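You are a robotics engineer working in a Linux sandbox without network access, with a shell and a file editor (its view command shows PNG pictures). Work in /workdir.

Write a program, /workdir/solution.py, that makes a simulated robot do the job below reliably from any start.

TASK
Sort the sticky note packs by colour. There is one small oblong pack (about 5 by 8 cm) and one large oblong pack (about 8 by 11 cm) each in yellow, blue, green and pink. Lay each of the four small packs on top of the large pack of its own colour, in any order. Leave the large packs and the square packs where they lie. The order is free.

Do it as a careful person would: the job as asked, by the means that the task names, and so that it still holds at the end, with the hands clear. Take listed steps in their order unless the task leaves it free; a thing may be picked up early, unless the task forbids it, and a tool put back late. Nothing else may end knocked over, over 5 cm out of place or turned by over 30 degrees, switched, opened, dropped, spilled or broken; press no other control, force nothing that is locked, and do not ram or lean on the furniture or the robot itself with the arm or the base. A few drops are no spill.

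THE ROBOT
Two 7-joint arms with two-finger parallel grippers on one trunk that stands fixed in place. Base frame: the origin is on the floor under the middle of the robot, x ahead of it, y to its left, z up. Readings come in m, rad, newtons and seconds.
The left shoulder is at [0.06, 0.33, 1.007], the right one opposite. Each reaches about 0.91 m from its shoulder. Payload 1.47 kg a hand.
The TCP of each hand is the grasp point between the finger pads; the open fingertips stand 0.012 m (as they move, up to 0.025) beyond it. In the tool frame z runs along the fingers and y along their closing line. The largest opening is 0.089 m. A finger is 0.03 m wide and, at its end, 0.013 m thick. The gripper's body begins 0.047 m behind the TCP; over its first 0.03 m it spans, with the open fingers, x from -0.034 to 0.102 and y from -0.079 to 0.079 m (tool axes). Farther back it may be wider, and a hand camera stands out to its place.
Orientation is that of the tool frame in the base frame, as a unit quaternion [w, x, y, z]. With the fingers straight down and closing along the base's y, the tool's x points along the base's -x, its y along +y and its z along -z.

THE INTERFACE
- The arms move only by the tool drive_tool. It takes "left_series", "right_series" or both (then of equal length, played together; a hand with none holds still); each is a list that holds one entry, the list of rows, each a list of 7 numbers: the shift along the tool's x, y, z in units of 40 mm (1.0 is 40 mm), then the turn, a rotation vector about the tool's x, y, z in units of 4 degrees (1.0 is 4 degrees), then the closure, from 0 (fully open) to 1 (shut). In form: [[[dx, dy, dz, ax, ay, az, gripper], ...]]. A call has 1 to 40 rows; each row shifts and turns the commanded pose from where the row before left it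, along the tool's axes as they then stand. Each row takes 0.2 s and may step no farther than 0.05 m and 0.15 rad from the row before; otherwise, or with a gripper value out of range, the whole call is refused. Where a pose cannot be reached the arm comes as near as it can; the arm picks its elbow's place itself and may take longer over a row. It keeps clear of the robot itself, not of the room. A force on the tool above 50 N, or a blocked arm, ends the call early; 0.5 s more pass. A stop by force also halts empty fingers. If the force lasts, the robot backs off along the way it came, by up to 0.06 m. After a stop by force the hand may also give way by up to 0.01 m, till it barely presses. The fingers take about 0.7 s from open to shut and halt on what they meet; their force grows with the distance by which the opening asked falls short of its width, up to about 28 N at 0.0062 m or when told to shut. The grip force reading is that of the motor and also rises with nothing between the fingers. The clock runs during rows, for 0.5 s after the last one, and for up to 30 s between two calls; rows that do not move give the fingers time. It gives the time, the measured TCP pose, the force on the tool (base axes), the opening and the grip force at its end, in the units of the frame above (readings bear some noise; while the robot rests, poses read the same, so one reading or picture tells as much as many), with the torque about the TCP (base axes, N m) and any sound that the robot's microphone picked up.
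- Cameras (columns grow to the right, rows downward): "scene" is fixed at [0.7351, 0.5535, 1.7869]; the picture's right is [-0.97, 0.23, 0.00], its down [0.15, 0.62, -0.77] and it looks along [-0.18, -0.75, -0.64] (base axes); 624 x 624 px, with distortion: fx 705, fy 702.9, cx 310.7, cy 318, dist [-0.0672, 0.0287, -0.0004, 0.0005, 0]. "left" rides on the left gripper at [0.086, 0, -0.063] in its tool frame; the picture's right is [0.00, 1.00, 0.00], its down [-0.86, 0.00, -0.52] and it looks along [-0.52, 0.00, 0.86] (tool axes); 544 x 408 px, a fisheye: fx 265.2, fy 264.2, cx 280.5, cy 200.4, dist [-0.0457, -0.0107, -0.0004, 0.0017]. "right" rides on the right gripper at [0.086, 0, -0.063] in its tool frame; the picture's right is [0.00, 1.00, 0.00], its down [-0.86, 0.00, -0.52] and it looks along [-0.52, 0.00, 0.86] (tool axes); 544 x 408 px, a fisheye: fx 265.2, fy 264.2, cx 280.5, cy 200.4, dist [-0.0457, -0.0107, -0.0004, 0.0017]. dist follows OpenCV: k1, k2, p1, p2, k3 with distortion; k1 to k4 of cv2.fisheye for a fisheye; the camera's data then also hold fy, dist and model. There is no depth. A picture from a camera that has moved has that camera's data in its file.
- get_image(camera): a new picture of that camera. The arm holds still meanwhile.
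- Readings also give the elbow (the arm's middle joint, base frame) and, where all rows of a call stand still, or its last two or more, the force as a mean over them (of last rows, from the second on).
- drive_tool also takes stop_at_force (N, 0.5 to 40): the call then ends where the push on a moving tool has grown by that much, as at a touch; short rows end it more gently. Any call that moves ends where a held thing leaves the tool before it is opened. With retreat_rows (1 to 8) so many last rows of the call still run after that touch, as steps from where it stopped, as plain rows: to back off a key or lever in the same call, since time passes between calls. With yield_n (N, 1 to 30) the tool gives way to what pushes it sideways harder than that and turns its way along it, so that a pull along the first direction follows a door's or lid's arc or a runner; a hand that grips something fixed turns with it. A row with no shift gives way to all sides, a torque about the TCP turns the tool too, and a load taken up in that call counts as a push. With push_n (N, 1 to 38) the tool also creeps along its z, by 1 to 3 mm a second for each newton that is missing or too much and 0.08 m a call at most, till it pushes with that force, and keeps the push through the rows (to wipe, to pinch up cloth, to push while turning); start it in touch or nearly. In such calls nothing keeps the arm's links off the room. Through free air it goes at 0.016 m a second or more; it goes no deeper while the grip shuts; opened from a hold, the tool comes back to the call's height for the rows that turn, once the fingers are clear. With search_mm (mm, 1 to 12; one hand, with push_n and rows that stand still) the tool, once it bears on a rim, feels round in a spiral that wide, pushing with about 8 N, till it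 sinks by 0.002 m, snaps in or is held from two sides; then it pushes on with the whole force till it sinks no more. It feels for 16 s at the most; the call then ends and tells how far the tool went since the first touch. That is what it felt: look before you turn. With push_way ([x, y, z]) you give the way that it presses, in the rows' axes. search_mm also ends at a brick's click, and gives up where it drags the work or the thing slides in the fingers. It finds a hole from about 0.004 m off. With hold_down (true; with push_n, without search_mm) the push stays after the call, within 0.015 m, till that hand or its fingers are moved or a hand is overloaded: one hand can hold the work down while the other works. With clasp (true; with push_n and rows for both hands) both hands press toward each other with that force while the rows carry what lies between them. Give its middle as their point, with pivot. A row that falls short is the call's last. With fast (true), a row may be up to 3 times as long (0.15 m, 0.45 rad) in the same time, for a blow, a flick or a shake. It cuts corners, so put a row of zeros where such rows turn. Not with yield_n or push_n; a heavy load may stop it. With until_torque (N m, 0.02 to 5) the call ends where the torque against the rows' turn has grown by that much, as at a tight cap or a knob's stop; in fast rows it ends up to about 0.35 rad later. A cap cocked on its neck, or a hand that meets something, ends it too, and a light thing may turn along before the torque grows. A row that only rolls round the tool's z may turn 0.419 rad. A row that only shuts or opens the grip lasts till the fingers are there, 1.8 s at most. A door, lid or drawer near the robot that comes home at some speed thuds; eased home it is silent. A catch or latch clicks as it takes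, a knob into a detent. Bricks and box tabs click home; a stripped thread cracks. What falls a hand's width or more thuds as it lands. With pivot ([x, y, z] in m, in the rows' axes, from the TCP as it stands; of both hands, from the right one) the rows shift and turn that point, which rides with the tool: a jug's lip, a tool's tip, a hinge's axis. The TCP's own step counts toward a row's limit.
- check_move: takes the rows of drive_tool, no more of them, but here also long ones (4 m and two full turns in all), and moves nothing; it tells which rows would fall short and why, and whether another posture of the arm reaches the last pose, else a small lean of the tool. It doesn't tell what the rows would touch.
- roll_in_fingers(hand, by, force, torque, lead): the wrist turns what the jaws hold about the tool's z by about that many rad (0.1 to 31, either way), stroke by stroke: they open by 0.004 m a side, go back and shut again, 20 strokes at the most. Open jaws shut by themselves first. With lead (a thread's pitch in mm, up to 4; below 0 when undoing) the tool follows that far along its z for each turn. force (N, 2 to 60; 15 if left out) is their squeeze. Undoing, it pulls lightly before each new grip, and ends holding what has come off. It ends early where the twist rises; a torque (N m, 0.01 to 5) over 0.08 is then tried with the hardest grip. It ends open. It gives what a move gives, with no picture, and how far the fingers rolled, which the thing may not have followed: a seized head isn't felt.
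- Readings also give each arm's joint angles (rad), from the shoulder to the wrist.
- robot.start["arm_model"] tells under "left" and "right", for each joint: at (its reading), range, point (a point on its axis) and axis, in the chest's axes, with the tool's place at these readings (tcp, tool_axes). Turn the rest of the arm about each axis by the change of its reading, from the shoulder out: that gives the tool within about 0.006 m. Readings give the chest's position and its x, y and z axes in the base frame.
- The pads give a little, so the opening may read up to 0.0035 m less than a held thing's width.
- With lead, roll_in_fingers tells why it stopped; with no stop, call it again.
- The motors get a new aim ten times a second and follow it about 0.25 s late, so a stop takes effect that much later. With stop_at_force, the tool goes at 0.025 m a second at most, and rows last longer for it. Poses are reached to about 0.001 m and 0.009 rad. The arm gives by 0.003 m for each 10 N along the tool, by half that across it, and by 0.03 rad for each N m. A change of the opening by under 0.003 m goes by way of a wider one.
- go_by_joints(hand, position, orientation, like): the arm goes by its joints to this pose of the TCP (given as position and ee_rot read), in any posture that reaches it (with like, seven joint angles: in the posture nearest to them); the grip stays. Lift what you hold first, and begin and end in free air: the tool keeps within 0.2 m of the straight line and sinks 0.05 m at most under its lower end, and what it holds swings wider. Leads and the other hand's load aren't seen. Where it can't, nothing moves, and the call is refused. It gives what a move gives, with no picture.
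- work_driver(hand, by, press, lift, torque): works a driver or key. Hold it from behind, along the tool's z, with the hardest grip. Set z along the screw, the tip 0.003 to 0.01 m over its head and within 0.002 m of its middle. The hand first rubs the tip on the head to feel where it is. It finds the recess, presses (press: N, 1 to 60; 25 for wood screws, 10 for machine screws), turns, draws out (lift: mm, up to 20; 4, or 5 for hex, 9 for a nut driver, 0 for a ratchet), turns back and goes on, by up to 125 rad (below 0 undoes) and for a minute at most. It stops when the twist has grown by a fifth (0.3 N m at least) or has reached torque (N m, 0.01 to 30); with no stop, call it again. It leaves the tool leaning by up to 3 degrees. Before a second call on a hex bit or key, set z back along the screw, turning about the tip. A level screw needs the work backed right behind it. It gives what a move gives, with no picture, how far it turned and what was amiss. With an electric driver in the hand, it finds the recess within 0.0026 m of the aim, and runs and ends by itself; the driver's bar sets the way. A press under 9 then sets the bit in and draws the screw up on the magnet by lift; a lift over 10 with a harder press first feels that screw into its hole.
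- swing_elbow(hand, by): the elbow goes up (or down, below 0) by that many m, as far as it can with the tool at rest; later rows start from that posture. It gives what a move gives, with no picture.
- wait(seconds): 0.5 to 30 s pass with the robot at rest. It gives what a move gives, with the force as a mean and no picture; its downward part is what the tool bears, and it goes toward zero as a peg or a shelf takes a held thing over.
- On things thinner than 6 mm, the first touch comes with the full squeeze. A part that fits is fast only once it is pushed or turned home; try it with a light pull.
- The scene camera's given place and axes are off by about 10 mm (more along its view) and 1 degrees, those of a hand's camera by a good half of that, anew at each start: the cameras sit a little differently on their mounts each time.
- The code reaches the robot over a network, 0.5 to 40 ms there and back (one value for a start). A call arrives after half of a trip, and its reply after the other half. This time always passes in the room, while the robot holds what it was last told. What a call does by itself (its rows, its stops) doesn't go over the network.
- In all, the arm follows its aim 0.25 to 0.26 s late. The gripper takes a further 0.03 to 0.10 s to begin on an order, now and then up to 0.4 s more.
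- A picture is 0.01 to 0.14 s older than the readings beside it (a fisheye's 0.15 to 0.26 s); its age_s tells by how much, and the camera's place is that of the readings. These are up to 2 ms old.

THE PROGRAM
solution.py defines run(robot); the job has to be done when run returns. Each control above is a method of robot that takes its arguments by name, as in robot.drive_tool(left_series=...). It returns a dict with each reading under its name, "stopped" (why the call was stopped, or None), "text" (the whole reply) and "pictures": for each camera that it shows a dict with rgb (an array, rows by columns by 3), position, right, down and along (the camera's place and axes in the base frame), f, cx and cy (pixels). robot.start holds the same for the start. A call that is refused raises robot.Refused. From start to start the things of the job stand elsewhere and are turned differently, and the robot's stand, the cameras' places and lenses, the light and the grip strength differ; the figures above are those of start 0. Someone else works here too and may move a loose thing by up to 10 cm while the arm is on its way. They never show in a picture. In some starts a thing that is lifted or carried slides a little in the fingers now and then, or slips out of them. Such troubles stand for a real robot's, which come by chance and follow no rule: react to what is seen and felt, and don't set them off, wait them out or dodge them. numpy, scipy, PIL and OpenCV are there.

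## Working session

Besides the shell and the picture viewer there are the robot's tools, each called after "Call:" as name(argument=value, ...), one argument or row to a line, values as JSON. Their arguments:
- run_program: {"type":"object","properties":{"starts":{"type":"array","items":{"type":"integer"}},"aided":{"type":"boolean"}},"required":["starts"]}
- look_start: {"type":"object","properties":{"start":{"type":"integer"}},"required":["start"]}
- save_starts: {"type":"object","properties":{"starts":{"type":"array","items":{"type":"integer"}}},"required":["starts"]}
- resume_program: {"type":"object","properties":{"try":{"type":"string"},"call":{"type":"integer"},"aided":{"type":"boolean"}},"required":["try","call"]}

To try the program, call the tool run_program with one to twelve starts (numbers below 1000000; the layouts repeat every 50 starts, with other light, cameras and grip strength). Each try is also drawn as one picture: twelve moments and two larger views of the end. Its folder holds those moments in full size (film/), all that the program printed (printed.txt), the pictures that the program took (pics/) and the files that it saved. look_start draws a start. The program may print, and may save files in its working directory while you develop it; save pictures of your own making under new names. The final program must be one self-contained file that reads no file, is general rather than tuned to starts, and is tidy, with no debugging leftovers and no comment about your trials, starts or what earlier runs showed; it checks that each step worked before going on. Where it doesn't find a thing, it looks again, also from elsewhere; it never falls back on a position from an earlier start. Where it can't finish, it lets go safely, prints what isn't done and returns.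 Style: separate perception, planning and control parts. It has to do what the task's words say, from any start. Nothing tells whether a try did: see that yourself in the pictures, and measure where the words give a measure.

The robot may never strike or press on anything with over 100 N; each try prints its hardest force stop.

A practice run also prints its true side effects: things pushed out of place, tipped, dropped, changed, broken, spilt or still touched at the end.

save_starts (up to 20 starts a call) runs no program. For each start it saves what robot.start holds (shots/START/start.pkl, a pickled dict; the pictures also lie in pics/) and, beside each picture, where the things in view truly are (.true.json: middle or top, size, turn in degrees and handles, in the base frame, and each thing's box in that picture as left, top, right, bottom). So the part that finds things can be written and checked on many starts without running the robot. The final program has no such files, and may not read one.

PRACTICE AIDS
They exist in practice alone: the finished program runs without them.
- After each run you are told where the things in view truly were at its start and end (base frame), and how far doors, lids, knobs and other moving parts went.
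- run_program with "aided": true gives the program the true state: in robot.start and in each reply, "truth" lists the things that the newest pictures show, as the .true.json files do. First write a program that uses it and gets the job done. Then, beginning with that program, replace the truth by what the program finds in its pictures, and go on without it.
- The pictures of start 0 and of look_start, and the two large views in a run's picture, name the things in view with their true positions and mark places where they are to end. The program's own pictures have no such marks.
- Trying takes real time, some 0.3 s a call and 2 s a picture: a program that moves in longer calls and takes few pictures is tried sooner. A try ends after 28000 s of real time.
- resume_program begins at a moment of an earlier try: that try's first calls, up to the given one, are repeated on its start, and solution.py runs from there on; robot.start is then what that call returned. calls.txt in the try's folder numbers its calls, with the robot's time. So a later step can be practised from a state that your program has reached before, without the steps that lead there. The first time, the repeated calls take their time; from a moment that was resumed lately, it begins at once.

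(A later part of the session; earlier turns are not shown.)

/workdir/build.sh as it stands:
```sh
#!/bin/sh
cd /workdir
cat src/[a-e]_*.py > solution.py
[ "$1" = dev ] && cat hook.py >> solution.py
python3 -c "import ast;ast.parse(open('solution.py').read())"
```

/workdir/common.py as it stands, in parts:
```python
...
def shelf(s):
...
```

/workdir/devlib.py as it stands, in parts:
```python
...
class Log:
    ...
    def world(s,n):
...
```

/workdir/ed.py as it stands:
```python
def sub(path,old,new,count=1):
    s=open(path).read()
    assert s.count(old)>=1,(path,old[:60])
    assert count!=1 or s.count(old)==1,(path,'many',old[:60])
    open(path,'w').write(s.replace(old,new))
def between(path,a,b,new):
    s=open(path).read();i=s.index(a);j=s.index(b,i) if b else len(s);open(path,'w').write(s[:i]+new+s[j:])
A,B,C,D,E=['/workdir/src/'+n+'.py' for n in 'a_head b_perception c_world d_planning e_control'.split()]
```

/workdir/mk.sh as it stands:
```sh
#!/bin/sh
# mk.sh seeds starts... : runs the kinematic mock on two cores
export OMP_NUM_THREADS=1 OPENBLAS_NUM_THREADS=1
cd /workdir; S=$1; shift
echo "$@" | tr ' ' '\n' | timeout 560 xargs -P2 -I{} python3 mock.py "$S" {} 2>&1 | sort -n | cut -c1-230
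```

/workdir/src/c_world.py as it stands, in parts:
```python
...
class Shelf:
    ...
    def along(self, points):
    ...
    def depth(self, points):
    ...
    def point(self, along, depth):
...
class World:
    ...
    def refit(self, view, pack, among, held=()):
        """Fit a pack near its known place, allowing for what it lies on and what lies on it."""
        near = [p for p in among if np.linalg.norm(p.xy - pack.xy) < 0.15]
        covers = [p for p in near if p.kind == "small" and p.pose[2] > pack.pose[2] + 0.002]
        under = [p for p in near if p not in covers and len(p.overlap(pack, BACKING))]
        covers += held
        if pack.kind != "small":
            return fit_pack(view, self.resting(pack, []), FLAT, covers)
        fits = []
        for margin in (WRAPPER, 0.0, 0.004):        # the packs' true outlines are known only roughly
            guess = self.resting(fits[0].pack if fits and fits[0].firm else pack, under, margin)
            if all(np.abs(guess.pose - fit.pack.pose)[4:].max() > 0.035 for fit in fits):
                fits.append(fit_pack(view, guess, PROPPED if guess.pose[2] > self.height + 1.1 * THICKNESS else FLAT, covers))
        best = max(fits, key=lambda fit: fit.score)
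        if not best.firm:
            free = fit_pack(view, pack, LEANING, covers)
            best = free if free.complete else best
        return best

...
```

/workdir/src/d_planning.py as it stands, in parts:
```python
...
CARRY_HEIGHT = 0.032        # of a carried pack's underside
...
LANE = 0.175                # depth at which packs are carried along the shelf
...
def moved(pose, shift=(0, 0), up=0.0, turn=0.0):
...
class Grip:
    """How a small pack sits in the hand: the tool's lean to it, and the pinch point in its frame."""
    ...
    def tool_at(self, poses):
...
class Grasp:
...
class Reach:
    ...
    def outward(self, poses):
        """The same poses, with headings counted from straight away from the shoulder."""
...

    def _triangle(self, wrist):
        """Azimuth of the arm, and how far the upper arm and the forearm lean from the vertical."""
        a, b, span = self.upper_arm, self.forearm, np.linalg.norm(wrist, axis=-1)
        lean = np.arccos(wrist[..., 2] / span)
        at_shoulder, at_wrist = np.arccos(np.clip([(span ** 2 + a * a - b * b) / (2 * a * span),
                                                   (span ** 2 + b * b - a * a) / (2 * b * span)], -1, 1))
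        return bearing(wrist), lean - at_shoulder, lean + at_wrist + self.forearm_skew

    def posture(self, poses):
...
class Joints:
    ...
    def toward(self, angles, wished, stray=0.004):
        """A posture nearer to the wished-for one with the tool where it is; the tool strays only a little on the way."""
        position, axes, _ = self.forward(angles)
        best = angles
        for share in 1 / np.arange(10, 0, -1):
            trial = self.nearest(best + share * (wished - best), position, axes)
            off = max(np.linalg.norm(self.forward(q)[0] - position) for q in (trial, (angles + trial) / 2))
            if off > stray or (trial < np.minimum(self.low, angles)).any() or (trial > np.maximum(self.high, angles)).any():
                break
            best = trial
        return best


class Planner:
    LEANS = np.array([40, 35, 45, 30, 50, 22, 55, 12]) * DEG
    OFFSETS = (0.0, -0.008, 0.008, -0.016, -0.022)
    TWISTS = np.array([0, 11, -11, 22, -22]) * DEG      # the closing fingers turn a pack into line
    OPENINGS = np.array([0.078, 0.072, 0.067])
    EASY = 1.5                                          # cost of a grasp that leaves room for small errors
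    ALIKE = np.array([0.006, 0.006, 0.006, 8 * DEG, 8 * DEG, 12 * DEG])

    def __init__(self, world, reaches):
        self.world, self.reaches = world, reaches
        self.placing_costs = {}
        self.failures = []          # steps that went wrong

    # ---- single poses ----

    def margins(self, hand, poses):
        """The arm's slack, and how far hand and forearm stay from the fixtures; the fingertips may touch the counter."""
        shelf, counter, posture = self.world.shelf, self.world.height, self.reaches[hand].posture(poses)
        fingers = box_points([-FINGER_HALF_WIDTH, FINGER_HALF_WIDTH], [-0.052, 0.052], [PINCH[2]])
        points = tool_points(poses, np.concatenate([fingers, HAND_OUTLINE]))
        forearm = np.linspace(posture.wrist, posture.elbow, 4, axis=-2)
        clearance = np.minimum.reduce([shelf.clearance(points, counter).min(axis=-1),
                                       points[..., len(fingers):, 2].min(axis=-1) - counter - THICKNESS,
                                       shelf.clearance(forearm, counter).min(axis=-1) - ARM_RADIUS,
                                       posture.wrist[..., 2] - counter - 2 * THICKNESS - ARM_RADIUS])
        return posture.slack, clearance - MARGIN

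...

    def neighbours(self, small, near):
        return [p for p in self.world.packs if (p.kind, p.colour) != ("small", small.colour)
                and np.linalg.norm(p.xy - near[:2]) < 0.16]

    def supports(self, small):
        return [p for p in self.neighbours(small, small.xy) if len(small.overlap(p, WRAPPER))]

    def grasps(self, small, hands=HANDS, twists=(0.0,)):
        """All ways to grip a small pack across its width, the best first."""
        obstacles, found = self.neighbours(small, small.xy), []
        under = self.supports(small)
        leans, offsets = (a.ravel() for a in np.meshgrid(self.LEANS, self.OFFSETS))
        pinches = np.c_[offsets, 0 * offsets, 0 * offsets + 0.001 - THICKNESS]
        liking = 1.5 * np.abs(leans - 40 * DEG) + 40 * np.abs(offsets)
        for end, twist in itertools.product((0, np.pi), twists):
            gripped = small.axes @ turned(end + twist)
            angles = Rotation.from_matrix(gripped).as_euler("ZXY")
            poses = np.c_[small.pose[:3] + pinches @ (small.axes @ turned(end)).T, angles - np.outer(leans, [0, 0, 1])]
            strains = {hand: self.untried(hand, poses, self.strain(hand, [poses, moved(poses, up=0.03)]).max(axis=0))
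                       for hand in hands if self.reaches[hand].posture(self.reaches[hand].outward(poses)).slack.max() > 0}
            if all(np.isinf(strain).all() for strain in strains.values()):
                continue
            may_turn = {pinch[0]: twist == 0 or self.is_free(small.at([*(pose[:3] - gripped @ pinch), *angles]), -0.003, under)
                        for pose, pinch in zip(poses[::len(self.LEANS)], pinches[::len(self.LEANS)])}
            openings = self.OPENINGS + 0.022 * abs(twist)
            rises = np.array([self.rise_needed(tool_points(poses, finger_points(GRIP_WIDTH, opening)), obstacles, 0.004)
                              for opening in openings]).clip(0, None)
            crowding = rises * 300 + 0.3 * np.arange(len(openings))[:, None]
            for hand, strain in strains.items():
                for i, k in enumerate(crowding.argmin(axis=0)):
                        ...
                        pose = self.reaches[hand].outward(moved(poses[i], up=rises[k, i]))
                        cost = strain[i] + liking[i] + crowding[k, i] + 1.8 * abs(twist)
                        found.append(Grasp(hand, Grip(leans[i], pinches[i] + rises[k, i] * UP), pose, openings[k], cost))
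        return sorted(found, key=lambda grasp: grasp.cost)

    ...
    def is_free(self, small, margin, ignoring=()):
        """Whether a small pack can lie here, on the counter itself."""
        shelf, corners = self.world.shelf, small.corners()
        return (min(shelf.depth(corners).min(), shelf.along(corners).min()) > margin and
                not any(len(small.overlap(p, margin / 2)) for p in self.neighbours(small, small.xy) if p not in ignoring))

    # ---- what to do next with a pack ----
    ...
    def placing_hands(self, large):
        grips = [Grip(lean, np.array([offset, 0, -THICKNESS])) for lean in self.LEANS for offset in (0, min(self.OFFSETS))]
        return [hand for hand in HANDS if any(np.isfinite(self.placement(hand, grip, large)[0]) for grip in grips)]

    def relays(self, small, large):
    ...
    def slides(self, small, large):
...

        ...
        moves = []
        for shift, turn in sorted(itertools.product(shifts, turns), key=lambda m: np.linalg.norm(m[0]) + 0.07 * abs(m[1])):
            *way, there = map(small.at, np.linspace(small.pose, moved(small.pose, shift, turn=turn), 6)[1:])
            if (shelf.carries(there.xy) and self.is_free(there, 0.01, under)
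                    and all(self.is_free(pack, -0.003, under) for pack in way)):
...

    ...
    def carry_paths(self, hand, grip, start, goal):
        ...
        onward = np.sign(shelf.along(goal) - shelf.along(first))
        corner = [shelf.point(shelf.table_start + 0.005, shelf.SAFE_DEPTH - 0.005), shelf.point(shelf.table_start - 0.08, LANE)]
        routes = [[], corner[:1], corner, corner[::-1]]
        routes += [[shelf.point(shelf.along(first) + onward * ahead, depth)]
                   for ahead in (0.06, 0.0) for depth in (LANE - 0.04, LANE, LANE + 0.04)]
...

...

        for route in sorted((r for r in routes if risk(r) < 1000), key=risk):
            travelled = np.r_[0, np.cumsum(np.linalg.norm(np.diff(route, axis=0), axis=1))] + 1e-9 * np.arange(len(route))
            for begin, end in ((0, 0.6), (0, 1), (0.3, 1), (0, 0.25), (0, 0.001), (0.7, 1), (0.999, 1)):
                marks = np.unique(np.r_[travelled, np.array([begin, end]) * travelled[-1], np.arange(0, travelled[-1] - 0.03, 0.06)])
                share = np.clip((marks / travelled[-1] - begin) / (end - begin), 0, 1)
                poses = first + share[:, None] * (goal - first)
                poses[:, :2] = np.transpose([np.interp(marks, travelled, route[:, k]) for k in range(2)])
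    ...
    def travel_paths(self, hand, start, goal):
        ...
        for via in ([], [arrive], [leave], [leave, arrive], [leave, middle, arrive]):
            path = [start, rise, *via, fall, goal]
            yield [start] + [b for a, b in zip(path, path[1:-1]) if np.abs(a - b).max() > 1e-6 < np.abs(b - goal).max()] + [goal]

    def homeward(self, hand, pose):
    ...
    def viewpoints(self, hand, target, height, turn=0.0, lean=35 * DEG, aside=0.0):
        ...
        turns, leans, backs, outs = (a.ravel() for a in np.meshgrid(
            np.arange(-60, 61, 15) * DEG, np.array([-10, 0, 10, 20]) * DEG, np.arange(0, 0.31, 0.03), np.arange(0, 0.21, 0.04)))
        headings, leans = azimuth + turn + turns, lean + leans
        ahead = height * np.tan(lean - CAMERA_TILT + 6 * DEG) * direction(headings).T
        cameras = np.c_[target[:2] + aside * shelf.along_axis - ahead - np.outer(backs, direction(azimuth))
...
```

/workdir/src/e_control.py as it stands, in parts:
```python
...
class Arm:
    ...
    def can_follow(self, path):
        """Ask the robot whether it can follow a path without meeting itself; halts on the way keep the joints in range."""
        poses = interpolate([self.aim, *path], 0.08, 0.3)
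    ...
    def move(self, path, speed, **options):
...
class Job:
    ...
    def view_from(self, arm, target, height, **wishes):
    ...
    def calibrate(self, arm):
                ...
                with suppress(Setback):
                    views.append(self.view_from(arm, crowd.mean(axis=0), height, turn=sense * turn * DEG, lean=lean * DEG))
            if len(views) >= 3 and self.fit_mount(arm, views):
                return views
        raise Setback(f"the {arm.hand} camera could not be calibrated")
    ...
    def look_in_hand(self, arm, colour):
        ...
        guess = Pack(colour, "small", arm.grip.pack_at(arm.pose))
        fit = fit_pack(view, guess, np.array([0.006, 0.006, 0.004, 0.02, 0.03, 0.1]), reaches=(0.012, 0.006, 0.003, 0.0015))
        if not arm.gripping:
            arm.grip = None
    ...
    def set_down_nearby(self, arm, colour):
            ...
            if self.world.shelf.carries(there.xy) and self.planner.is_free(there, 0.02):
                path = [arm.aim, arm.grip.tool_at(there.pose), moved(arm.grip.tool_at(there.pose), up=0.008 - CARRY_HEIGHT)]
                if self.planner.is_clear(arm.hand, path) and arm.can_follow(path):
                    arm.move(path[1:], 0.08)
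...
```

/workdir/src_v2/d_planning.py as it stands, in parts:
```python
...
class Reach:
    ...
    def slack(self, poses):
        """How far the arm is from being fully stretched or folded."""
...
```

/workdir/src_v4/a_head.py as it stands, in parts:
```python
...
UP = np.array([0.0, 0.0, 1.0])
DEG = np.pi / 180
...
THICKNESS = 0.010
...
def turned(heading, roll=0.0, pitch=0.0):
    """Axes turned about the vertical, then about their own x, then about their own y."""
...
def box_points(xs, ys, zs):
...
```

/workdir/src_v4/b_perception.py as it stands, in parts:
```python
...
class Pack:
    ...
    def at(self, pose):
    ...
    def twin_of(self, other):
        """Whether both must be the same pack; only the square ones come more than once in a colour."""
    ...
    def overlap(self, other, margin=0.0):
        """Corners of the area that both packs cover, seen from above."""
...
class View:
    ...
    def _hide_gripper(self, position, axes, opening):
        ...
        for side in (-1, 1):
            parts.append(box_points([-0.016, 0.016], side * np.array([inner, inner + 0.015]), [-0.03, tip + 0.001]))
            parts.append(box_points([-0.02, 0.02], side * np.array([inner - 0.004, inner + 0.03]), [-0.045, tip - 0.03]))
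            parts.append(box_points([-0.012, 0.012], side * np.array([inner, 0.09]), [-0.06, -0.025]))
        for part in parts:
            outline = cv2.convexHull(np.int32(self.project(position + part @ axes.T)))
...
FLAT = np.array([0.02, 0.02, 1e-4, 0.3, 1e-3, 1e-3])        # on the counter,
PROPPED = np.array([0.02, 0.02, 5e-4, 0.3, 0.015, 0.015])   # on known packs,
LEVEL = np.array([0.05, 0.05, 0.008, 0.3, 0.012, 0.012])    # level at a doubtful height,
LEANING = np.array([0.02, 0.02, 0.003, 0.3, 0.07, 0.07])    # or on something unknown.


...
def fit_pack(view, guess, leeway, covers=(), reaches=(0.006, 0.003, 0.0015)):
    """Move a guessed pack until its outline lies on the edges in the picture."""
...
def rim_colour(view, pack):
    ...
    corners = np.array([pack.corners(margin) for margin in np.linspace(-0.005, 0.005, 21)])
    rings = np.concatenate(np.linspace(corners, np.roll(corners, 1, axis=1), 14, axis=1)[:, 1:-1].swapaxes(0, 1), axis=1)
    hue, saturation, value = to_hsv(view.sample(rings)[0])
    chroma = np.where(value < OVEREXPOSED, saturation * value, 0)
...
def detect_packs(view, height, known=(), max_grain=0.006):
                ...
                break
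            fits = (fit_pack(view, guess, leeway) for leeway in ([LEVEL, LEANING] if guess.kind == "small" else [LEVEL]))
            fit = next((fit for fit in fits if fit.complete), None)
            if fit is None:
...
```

```bash
cd /workdir; export OMP_NUM_THREADS=1 OPENBLAS_NUM_THREADS=1; rm -rf src_v5; cp -r src src_v5
python3 - <<'E'
from ed import *
sub(B,"""            parts.append(box_points([-0.016, 0.016], side * np.array([inner, inner + 0.015]), [-0.03, tip + 0.001]))
            parts.append(box_points([-0.02, 0.02], side * np.array([inner - 0.004, inner + 0.03]), [-0.045, tip - 0.03]))
            parts.append(box_points([-0.012, 0.012], side * np.array([inner, 0.09]), [-0.06, -0.025]))
""","""            parts += [box_points([-0.016, 0.016], side * np.r_[inner, inner + 0.015], [-0.03, tip + 0.001]),
                      box_points([-0.02, 0.02], side * np.r_[inner - 0.004, inner + 0.03], [-0.045, tip - 0.03]),
                      box_points([-0.012, 0.012], side * np.r_[inner, 0.09], [-0.06, -0.025])]
""")
sub(B,"""    rings = np.concatenate(np.linspace(corners, np.roll(corners, 1, axis=1), 14, axis=1)[:, 1:-1].swapaxes(0, 1), axis=1)
""","""    rings = np.concatenate(np.linspace(corners, np.roll(corners, 1, axis=1), 14)[1:-1], axis=1)
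""")
sub(B,"""            fits = (fit_pack(view, guess, leeway) for leeway in ([LEVEL, LEANING] if guess.kind == "small" else [LEVEL]))
""","""            leeways = [LEVEL, LEANING] if guess.kind == "small" else [LEVEL]
            fits = (fit_pack(view, guess, leeway) for leeway in leeways)
""")
sub(C,"""                fits.append(fit_pack(view, guess, PROPPED if guess.pose[2] > self.height + 1.1 * THICKNESS else FLAT, covers))
""","""                raised = guess.pose[2] > self.height + 1.1 * THICKNESS
                fits.append(fit_pack(view, guess, PROPPED if raised else FLAT, covers))
""")
sub(D,'''"""A posture nearer to the wished-for one with the tool where it is; the tool strays only a little on the way."""''','''"""A posture nearer to the wished-for one, with the tool where it is and straying little on the way."""''')
sub(D,"""        best = angles
        for share""","""        best, low, high = angles, np.minimum(self.low, angles), np.maximum(self.high, angles)
        for share""")
sub(D,"(trial < np.minimum(self.low, angles)).any() or (trial > np.maximum(self.high, angles)).any()","(trial < low).any() or (trial > high).any()")
sub(D,'''"""The arm's slack, and how far hand and forearm stay from the fixtures; the fingertips may touch the counter."""''','''"""The arm's slack, and how far hand and forearm stay from the fixtures; fingertips may touch the counter."""''')
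sub(D,"""                       for hand in hands if self.reaches[hand].posture(self.reaches[hand].outward(poses)).slack.max() > 0}
""","""                       for hand in hands if self.reaches[hand].covers_any(poses)}
""")
sub(D,"""    def _triangle(self""","""    def covers_any(self, poses):
        return self.posture(self.outward(poses)).slack.max() > 0

    def _triangle(self""")
sub(D,"""            may_turn = {pinch[0]: twist == 0 or self.is_free(small.at([*(pose[:3] - gripped @ pinch), *angles]), -0.003, under)
                        for pose, pinch in zip(poses[::len(self.LEANS)], pinches[::len(self.LEANS)])}
""","""            in_line = {pinch[0]: small.at([*(pose[:3] - gripped @ pinch), *angles])
                       for pose, pinch in zip(poses[::len(self.LEANS)], pinches[::len(self.LEANS)])}
            may_turn = {offset: twist == 0 or self.is_free(pack, -0.003, under) for offset, pack in in_line.items()}
""")
sub(D,"""                        found.append(Grasp(hand, Grip(leans[i], pinches[i] + rises[k, i] * UP), pose, openings[k], cost))
""","""                        grip = Grip(leans[i], pinches[i] + rises[k, i] * UP)
                        found.append(Grasp(hand, grip, pose, openings[k], cost))
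""")
sub(D,"""        return (min(shelf.depth(corners).min(), shelf.along(corners).min()) > margin and
                not any(len(small.overlap(p, margin / 2)) for p in self.neighbours(small, small.xy) if p not in ignoring))
""","""        return (min(shelf.depth(corners).min(), shelf.along(corners).min()) > margin and
                not any(len(small.overlap(p, margin / 2)) for p in self.neighbours(small) if p not in ignoring))
""")
sub(D,"""    def neighbours(self, small, near):
        return [p for p in self.world.packs if (p.kind, p.colour) != ("small", small.colour)
                and np.linalg.norm(p.xy - near[:2]) < 0.16]
""","""    def neighbours(self, small):
        return [p for p in self.world.packs if not p.twin_of(small) and np.linalg.norm(p.xy - small.xy) < 0.16]
""")
sub(D,"self.neighbours(small, small.xy)","self.neighbours(small)",0)
sub(D,"""        grips = [Grip(lean, np.array([offset, 0, -THICKNESS])) for lean in self.LEANS for offset in (0, min(self.OFFSETS))]
""","""        grips = [Grip(lean, np.array([offset, 0, -THICKNESS]))
                 for lean in self.LEANS for offset in (0, min(self.OFFSETS))]
""")
sub(D,"""        for shift, turn in sorted(itertools.product(shifts, turns), key=lambda m: np.linalg.norm(m[0]) + 0.07 * abs(m[1])):
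""","""        for shift, turn in sorted(itertools.product(shifts, turns),
                                  key=lambda move: np.linalg.norm(move[0]) + 0.07 * abs(move[1])):
""")
sub(D,"""        corner = [shelf.point(shelf.table_start + 0.005, shelf.SAFE_DEPTH - 0.005), shelf.point(shelf.table_start - 0.08, LANE)]
""","""        corner = [shelf.point(shelf.table_start + 0.005, shelf.SAFE_DEPTH - 0.005),
                  shelf.point(shelf.table_start - 0.08, LANE)]
""")
sub(D,"""            travelled = np.r_[0, np.cumsum(np.linalg.norm(np.diff(route, axis=0), axis=1))] + 1e-9 * np.arange(len(route))
            for begin, end in ((0, 0.6), (0, 1), (0.3, 1), (0, 0.25), (0, 0.001), (0.7, 1), (0.999, 1)):
                marks = np.unique(np.r_[travelled, np.array([begin, end]) * travelled[-1], np.arange(0, travelled[-1] - 0.03, 0.06)])
                share = np.clip((marks / travelled[-1] - begin) / (end - begin), 0, 1)
""","""            travelled = np.r_[0, np.cumsum(np.linalg.norm(np.diff(route, axis=0), axis=1) + 1e-9)]
            length = travelled[-1]
            for begin, end in self.TURNING_STRETCHES:
                marks = np.unique(np.r_[travelled, begin * length, end * length, np.arange(0, length - 0.03, 0.06)])
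                share = np.clip((marks / length - begin) / (end - begin), 0, 1)
""")
sub(D,"""    ALIKE = np.array([0.006, 0.006, 0.006, 8 * DEG, 8 * DEG, 12 * DEG])
""","""    ALIKE = np.array([0.006, 0.006, 0.006, 8 * DEG, 8 * DEG, 12 * DEG])     # poses closer than this count as one
    # Between which shares of its way a carried pack may be turned.
    TURNING_STRETCHES = ((0, 0.6), (0, 1), (0.3, 1), (0, 0.25), (0, 0.001), (0.7, 1), (0.999, 1))
""")
sub(D,"""            path = [start, rise, *via, fall, goal]
            yield [start] + [b for a, b in zip(path, path[1:-1]) if np.abs(a - b).max() > 1e-6 < np.abs(b - goal).max()] + [goal]
""","""            path = [start, rise, *via, fall]
            between = [b for a, b in zip(path, path[1:]) if min(np.abs(b - a).max(), np.abs(b - goal).max()) > 1e-6]
            yield [start, *between, goal]
""")
sub(D,"""            np.arange(-60, 61, 15) * DEG, np.array([-10, 0, 10, 20]) * DEG, np.arange(0, 0.31, 0.03), np.arange(0, 0.21, 0.04)))
""","""            np.arange(-60, 61, 15) * DEG, np.array([-10, 0, 10, 20]) * DEG,
            np.arange(0, 0.31, 0.03), np.arange(0, 0.21, 0.04)))
""")
sub(E,'''"""Ask the robot whether it can follow a path without meeting itself; halts on the way keep the joints in range."""''','''"""Ask the robot whether it can follow a path without meeting itself.

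        A joint that would come to its end is no hindrance, as the arm is straightened on the way.
        """''')
sub(E,"""                    views.append(self.view_from(arm, crowd.mean(axis=0), height, turn=sense * turn * DEG, lean=lean * DEG))
""","""                    views.append(self.view_from(arm, crowd.mean(axis=0), height,
                                                turn=sense * turn * DEG, lean=lean * DEG))
""")
sub(E,"""        fit = fit_pack(view, guess, np.array([0.006, 0.006, 0.004, 0.02, 0.03, 0.1]), reaches=(0.012, 0.006, 0.003, 0.0015))
""","""        fit = fit_pack(view, guess, GRIPPED, reaches=(0.012, 0.006, 0.003, 0.0015))
""")
sub(B,"""LEANING = np.array([0.02, 0.02, 0.003, 0.3, 0.07, 0.07])    # or on something unknown.
""","""LEANING = np.array([0.02, 0.02, 0.003, 0.3, 0.07, 0.07])    # on something unknown,
GRIPPED = np.array([0.006, 0.006, 0.004, 0.02, 0.03, 0.1])  # or between the fingers.
""")
sub(E,"""                path = [arm.aim, arm.grip.tool_at(there.pose), moved(arm.grip.tool_at(there.pose), up=0.008 - CARRY_HEIGHT)]
""","""                over = arm.grip.tool_at(there.pose)
                path = [arm.aim, over, moved(over, up=0.008 - CARRY_HEIGHT)]
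""")
E
awk 'length>120{print FILENAME":"FNR": "length" "$0}' src/*.py; grep -n "neighbours(" mock.py t_*.py | head
python3 - <<'E'
import numpy as np
c=np.random.rand(21,4,3)
a=np.concatenate(np.linspace(c, np.roll(c, 1, axis=1), 14, axis=1)[:, 1:-1].swapaxes(0, 1), axis=1)
b=np.concatenate(np.linspace(c, np.roll(c, 1, axis=1), 14)[1:-1], axis=1)
print(a.shape,np.allclose(a,b))
E
./build.sh dev; ./mk.sh "[0]" 0 3 6 9 12 13 14 18 20 25
```

```text
(21, 48, 3) True
0/0 done4 picks4 t118 go14 short0 J3<24 J5<97 J6>-2 J7<164 cpu16 []
3/0 done4 picks4 t114 go11 short0 J3<29 J5<69 J6>-5 J7<143 cpu15 []
6/0 done4 picks4 t113 go11 short0 J3<25 J5<99 J6>2 J7<149 cpu15 []
9/0 done4 picks4 t122 go15 short0 J3<24 J5<99 J6>2 J7<153 cpu15 []
12/0 done4 picks4 t140 go24 short0 J3<24 J5<72 J6>2 J7<156 cpu18 []
13/0 done4 picks4 t116 go13 short0 J3<24 J5<99 J6>2 J7<125 cpu15 []
14/0 done4 picks5 t164 go24 short0 J3<25 J5<65 J6>9 J7<165 cpu35 []
18/0 done4 picks4 t113 go10 short0 J3<28 J5<71 J6>-4 J7<146 cpu13 []
20/0 done4 picks4 t117 go14 short0 J3<24 J5<72 J6>9 J7<155 cpu12 []
25/0 done4 picks4 t134 go17 short0 J3<26 J5<92 J6>17 J7<165 cpu10 []
```

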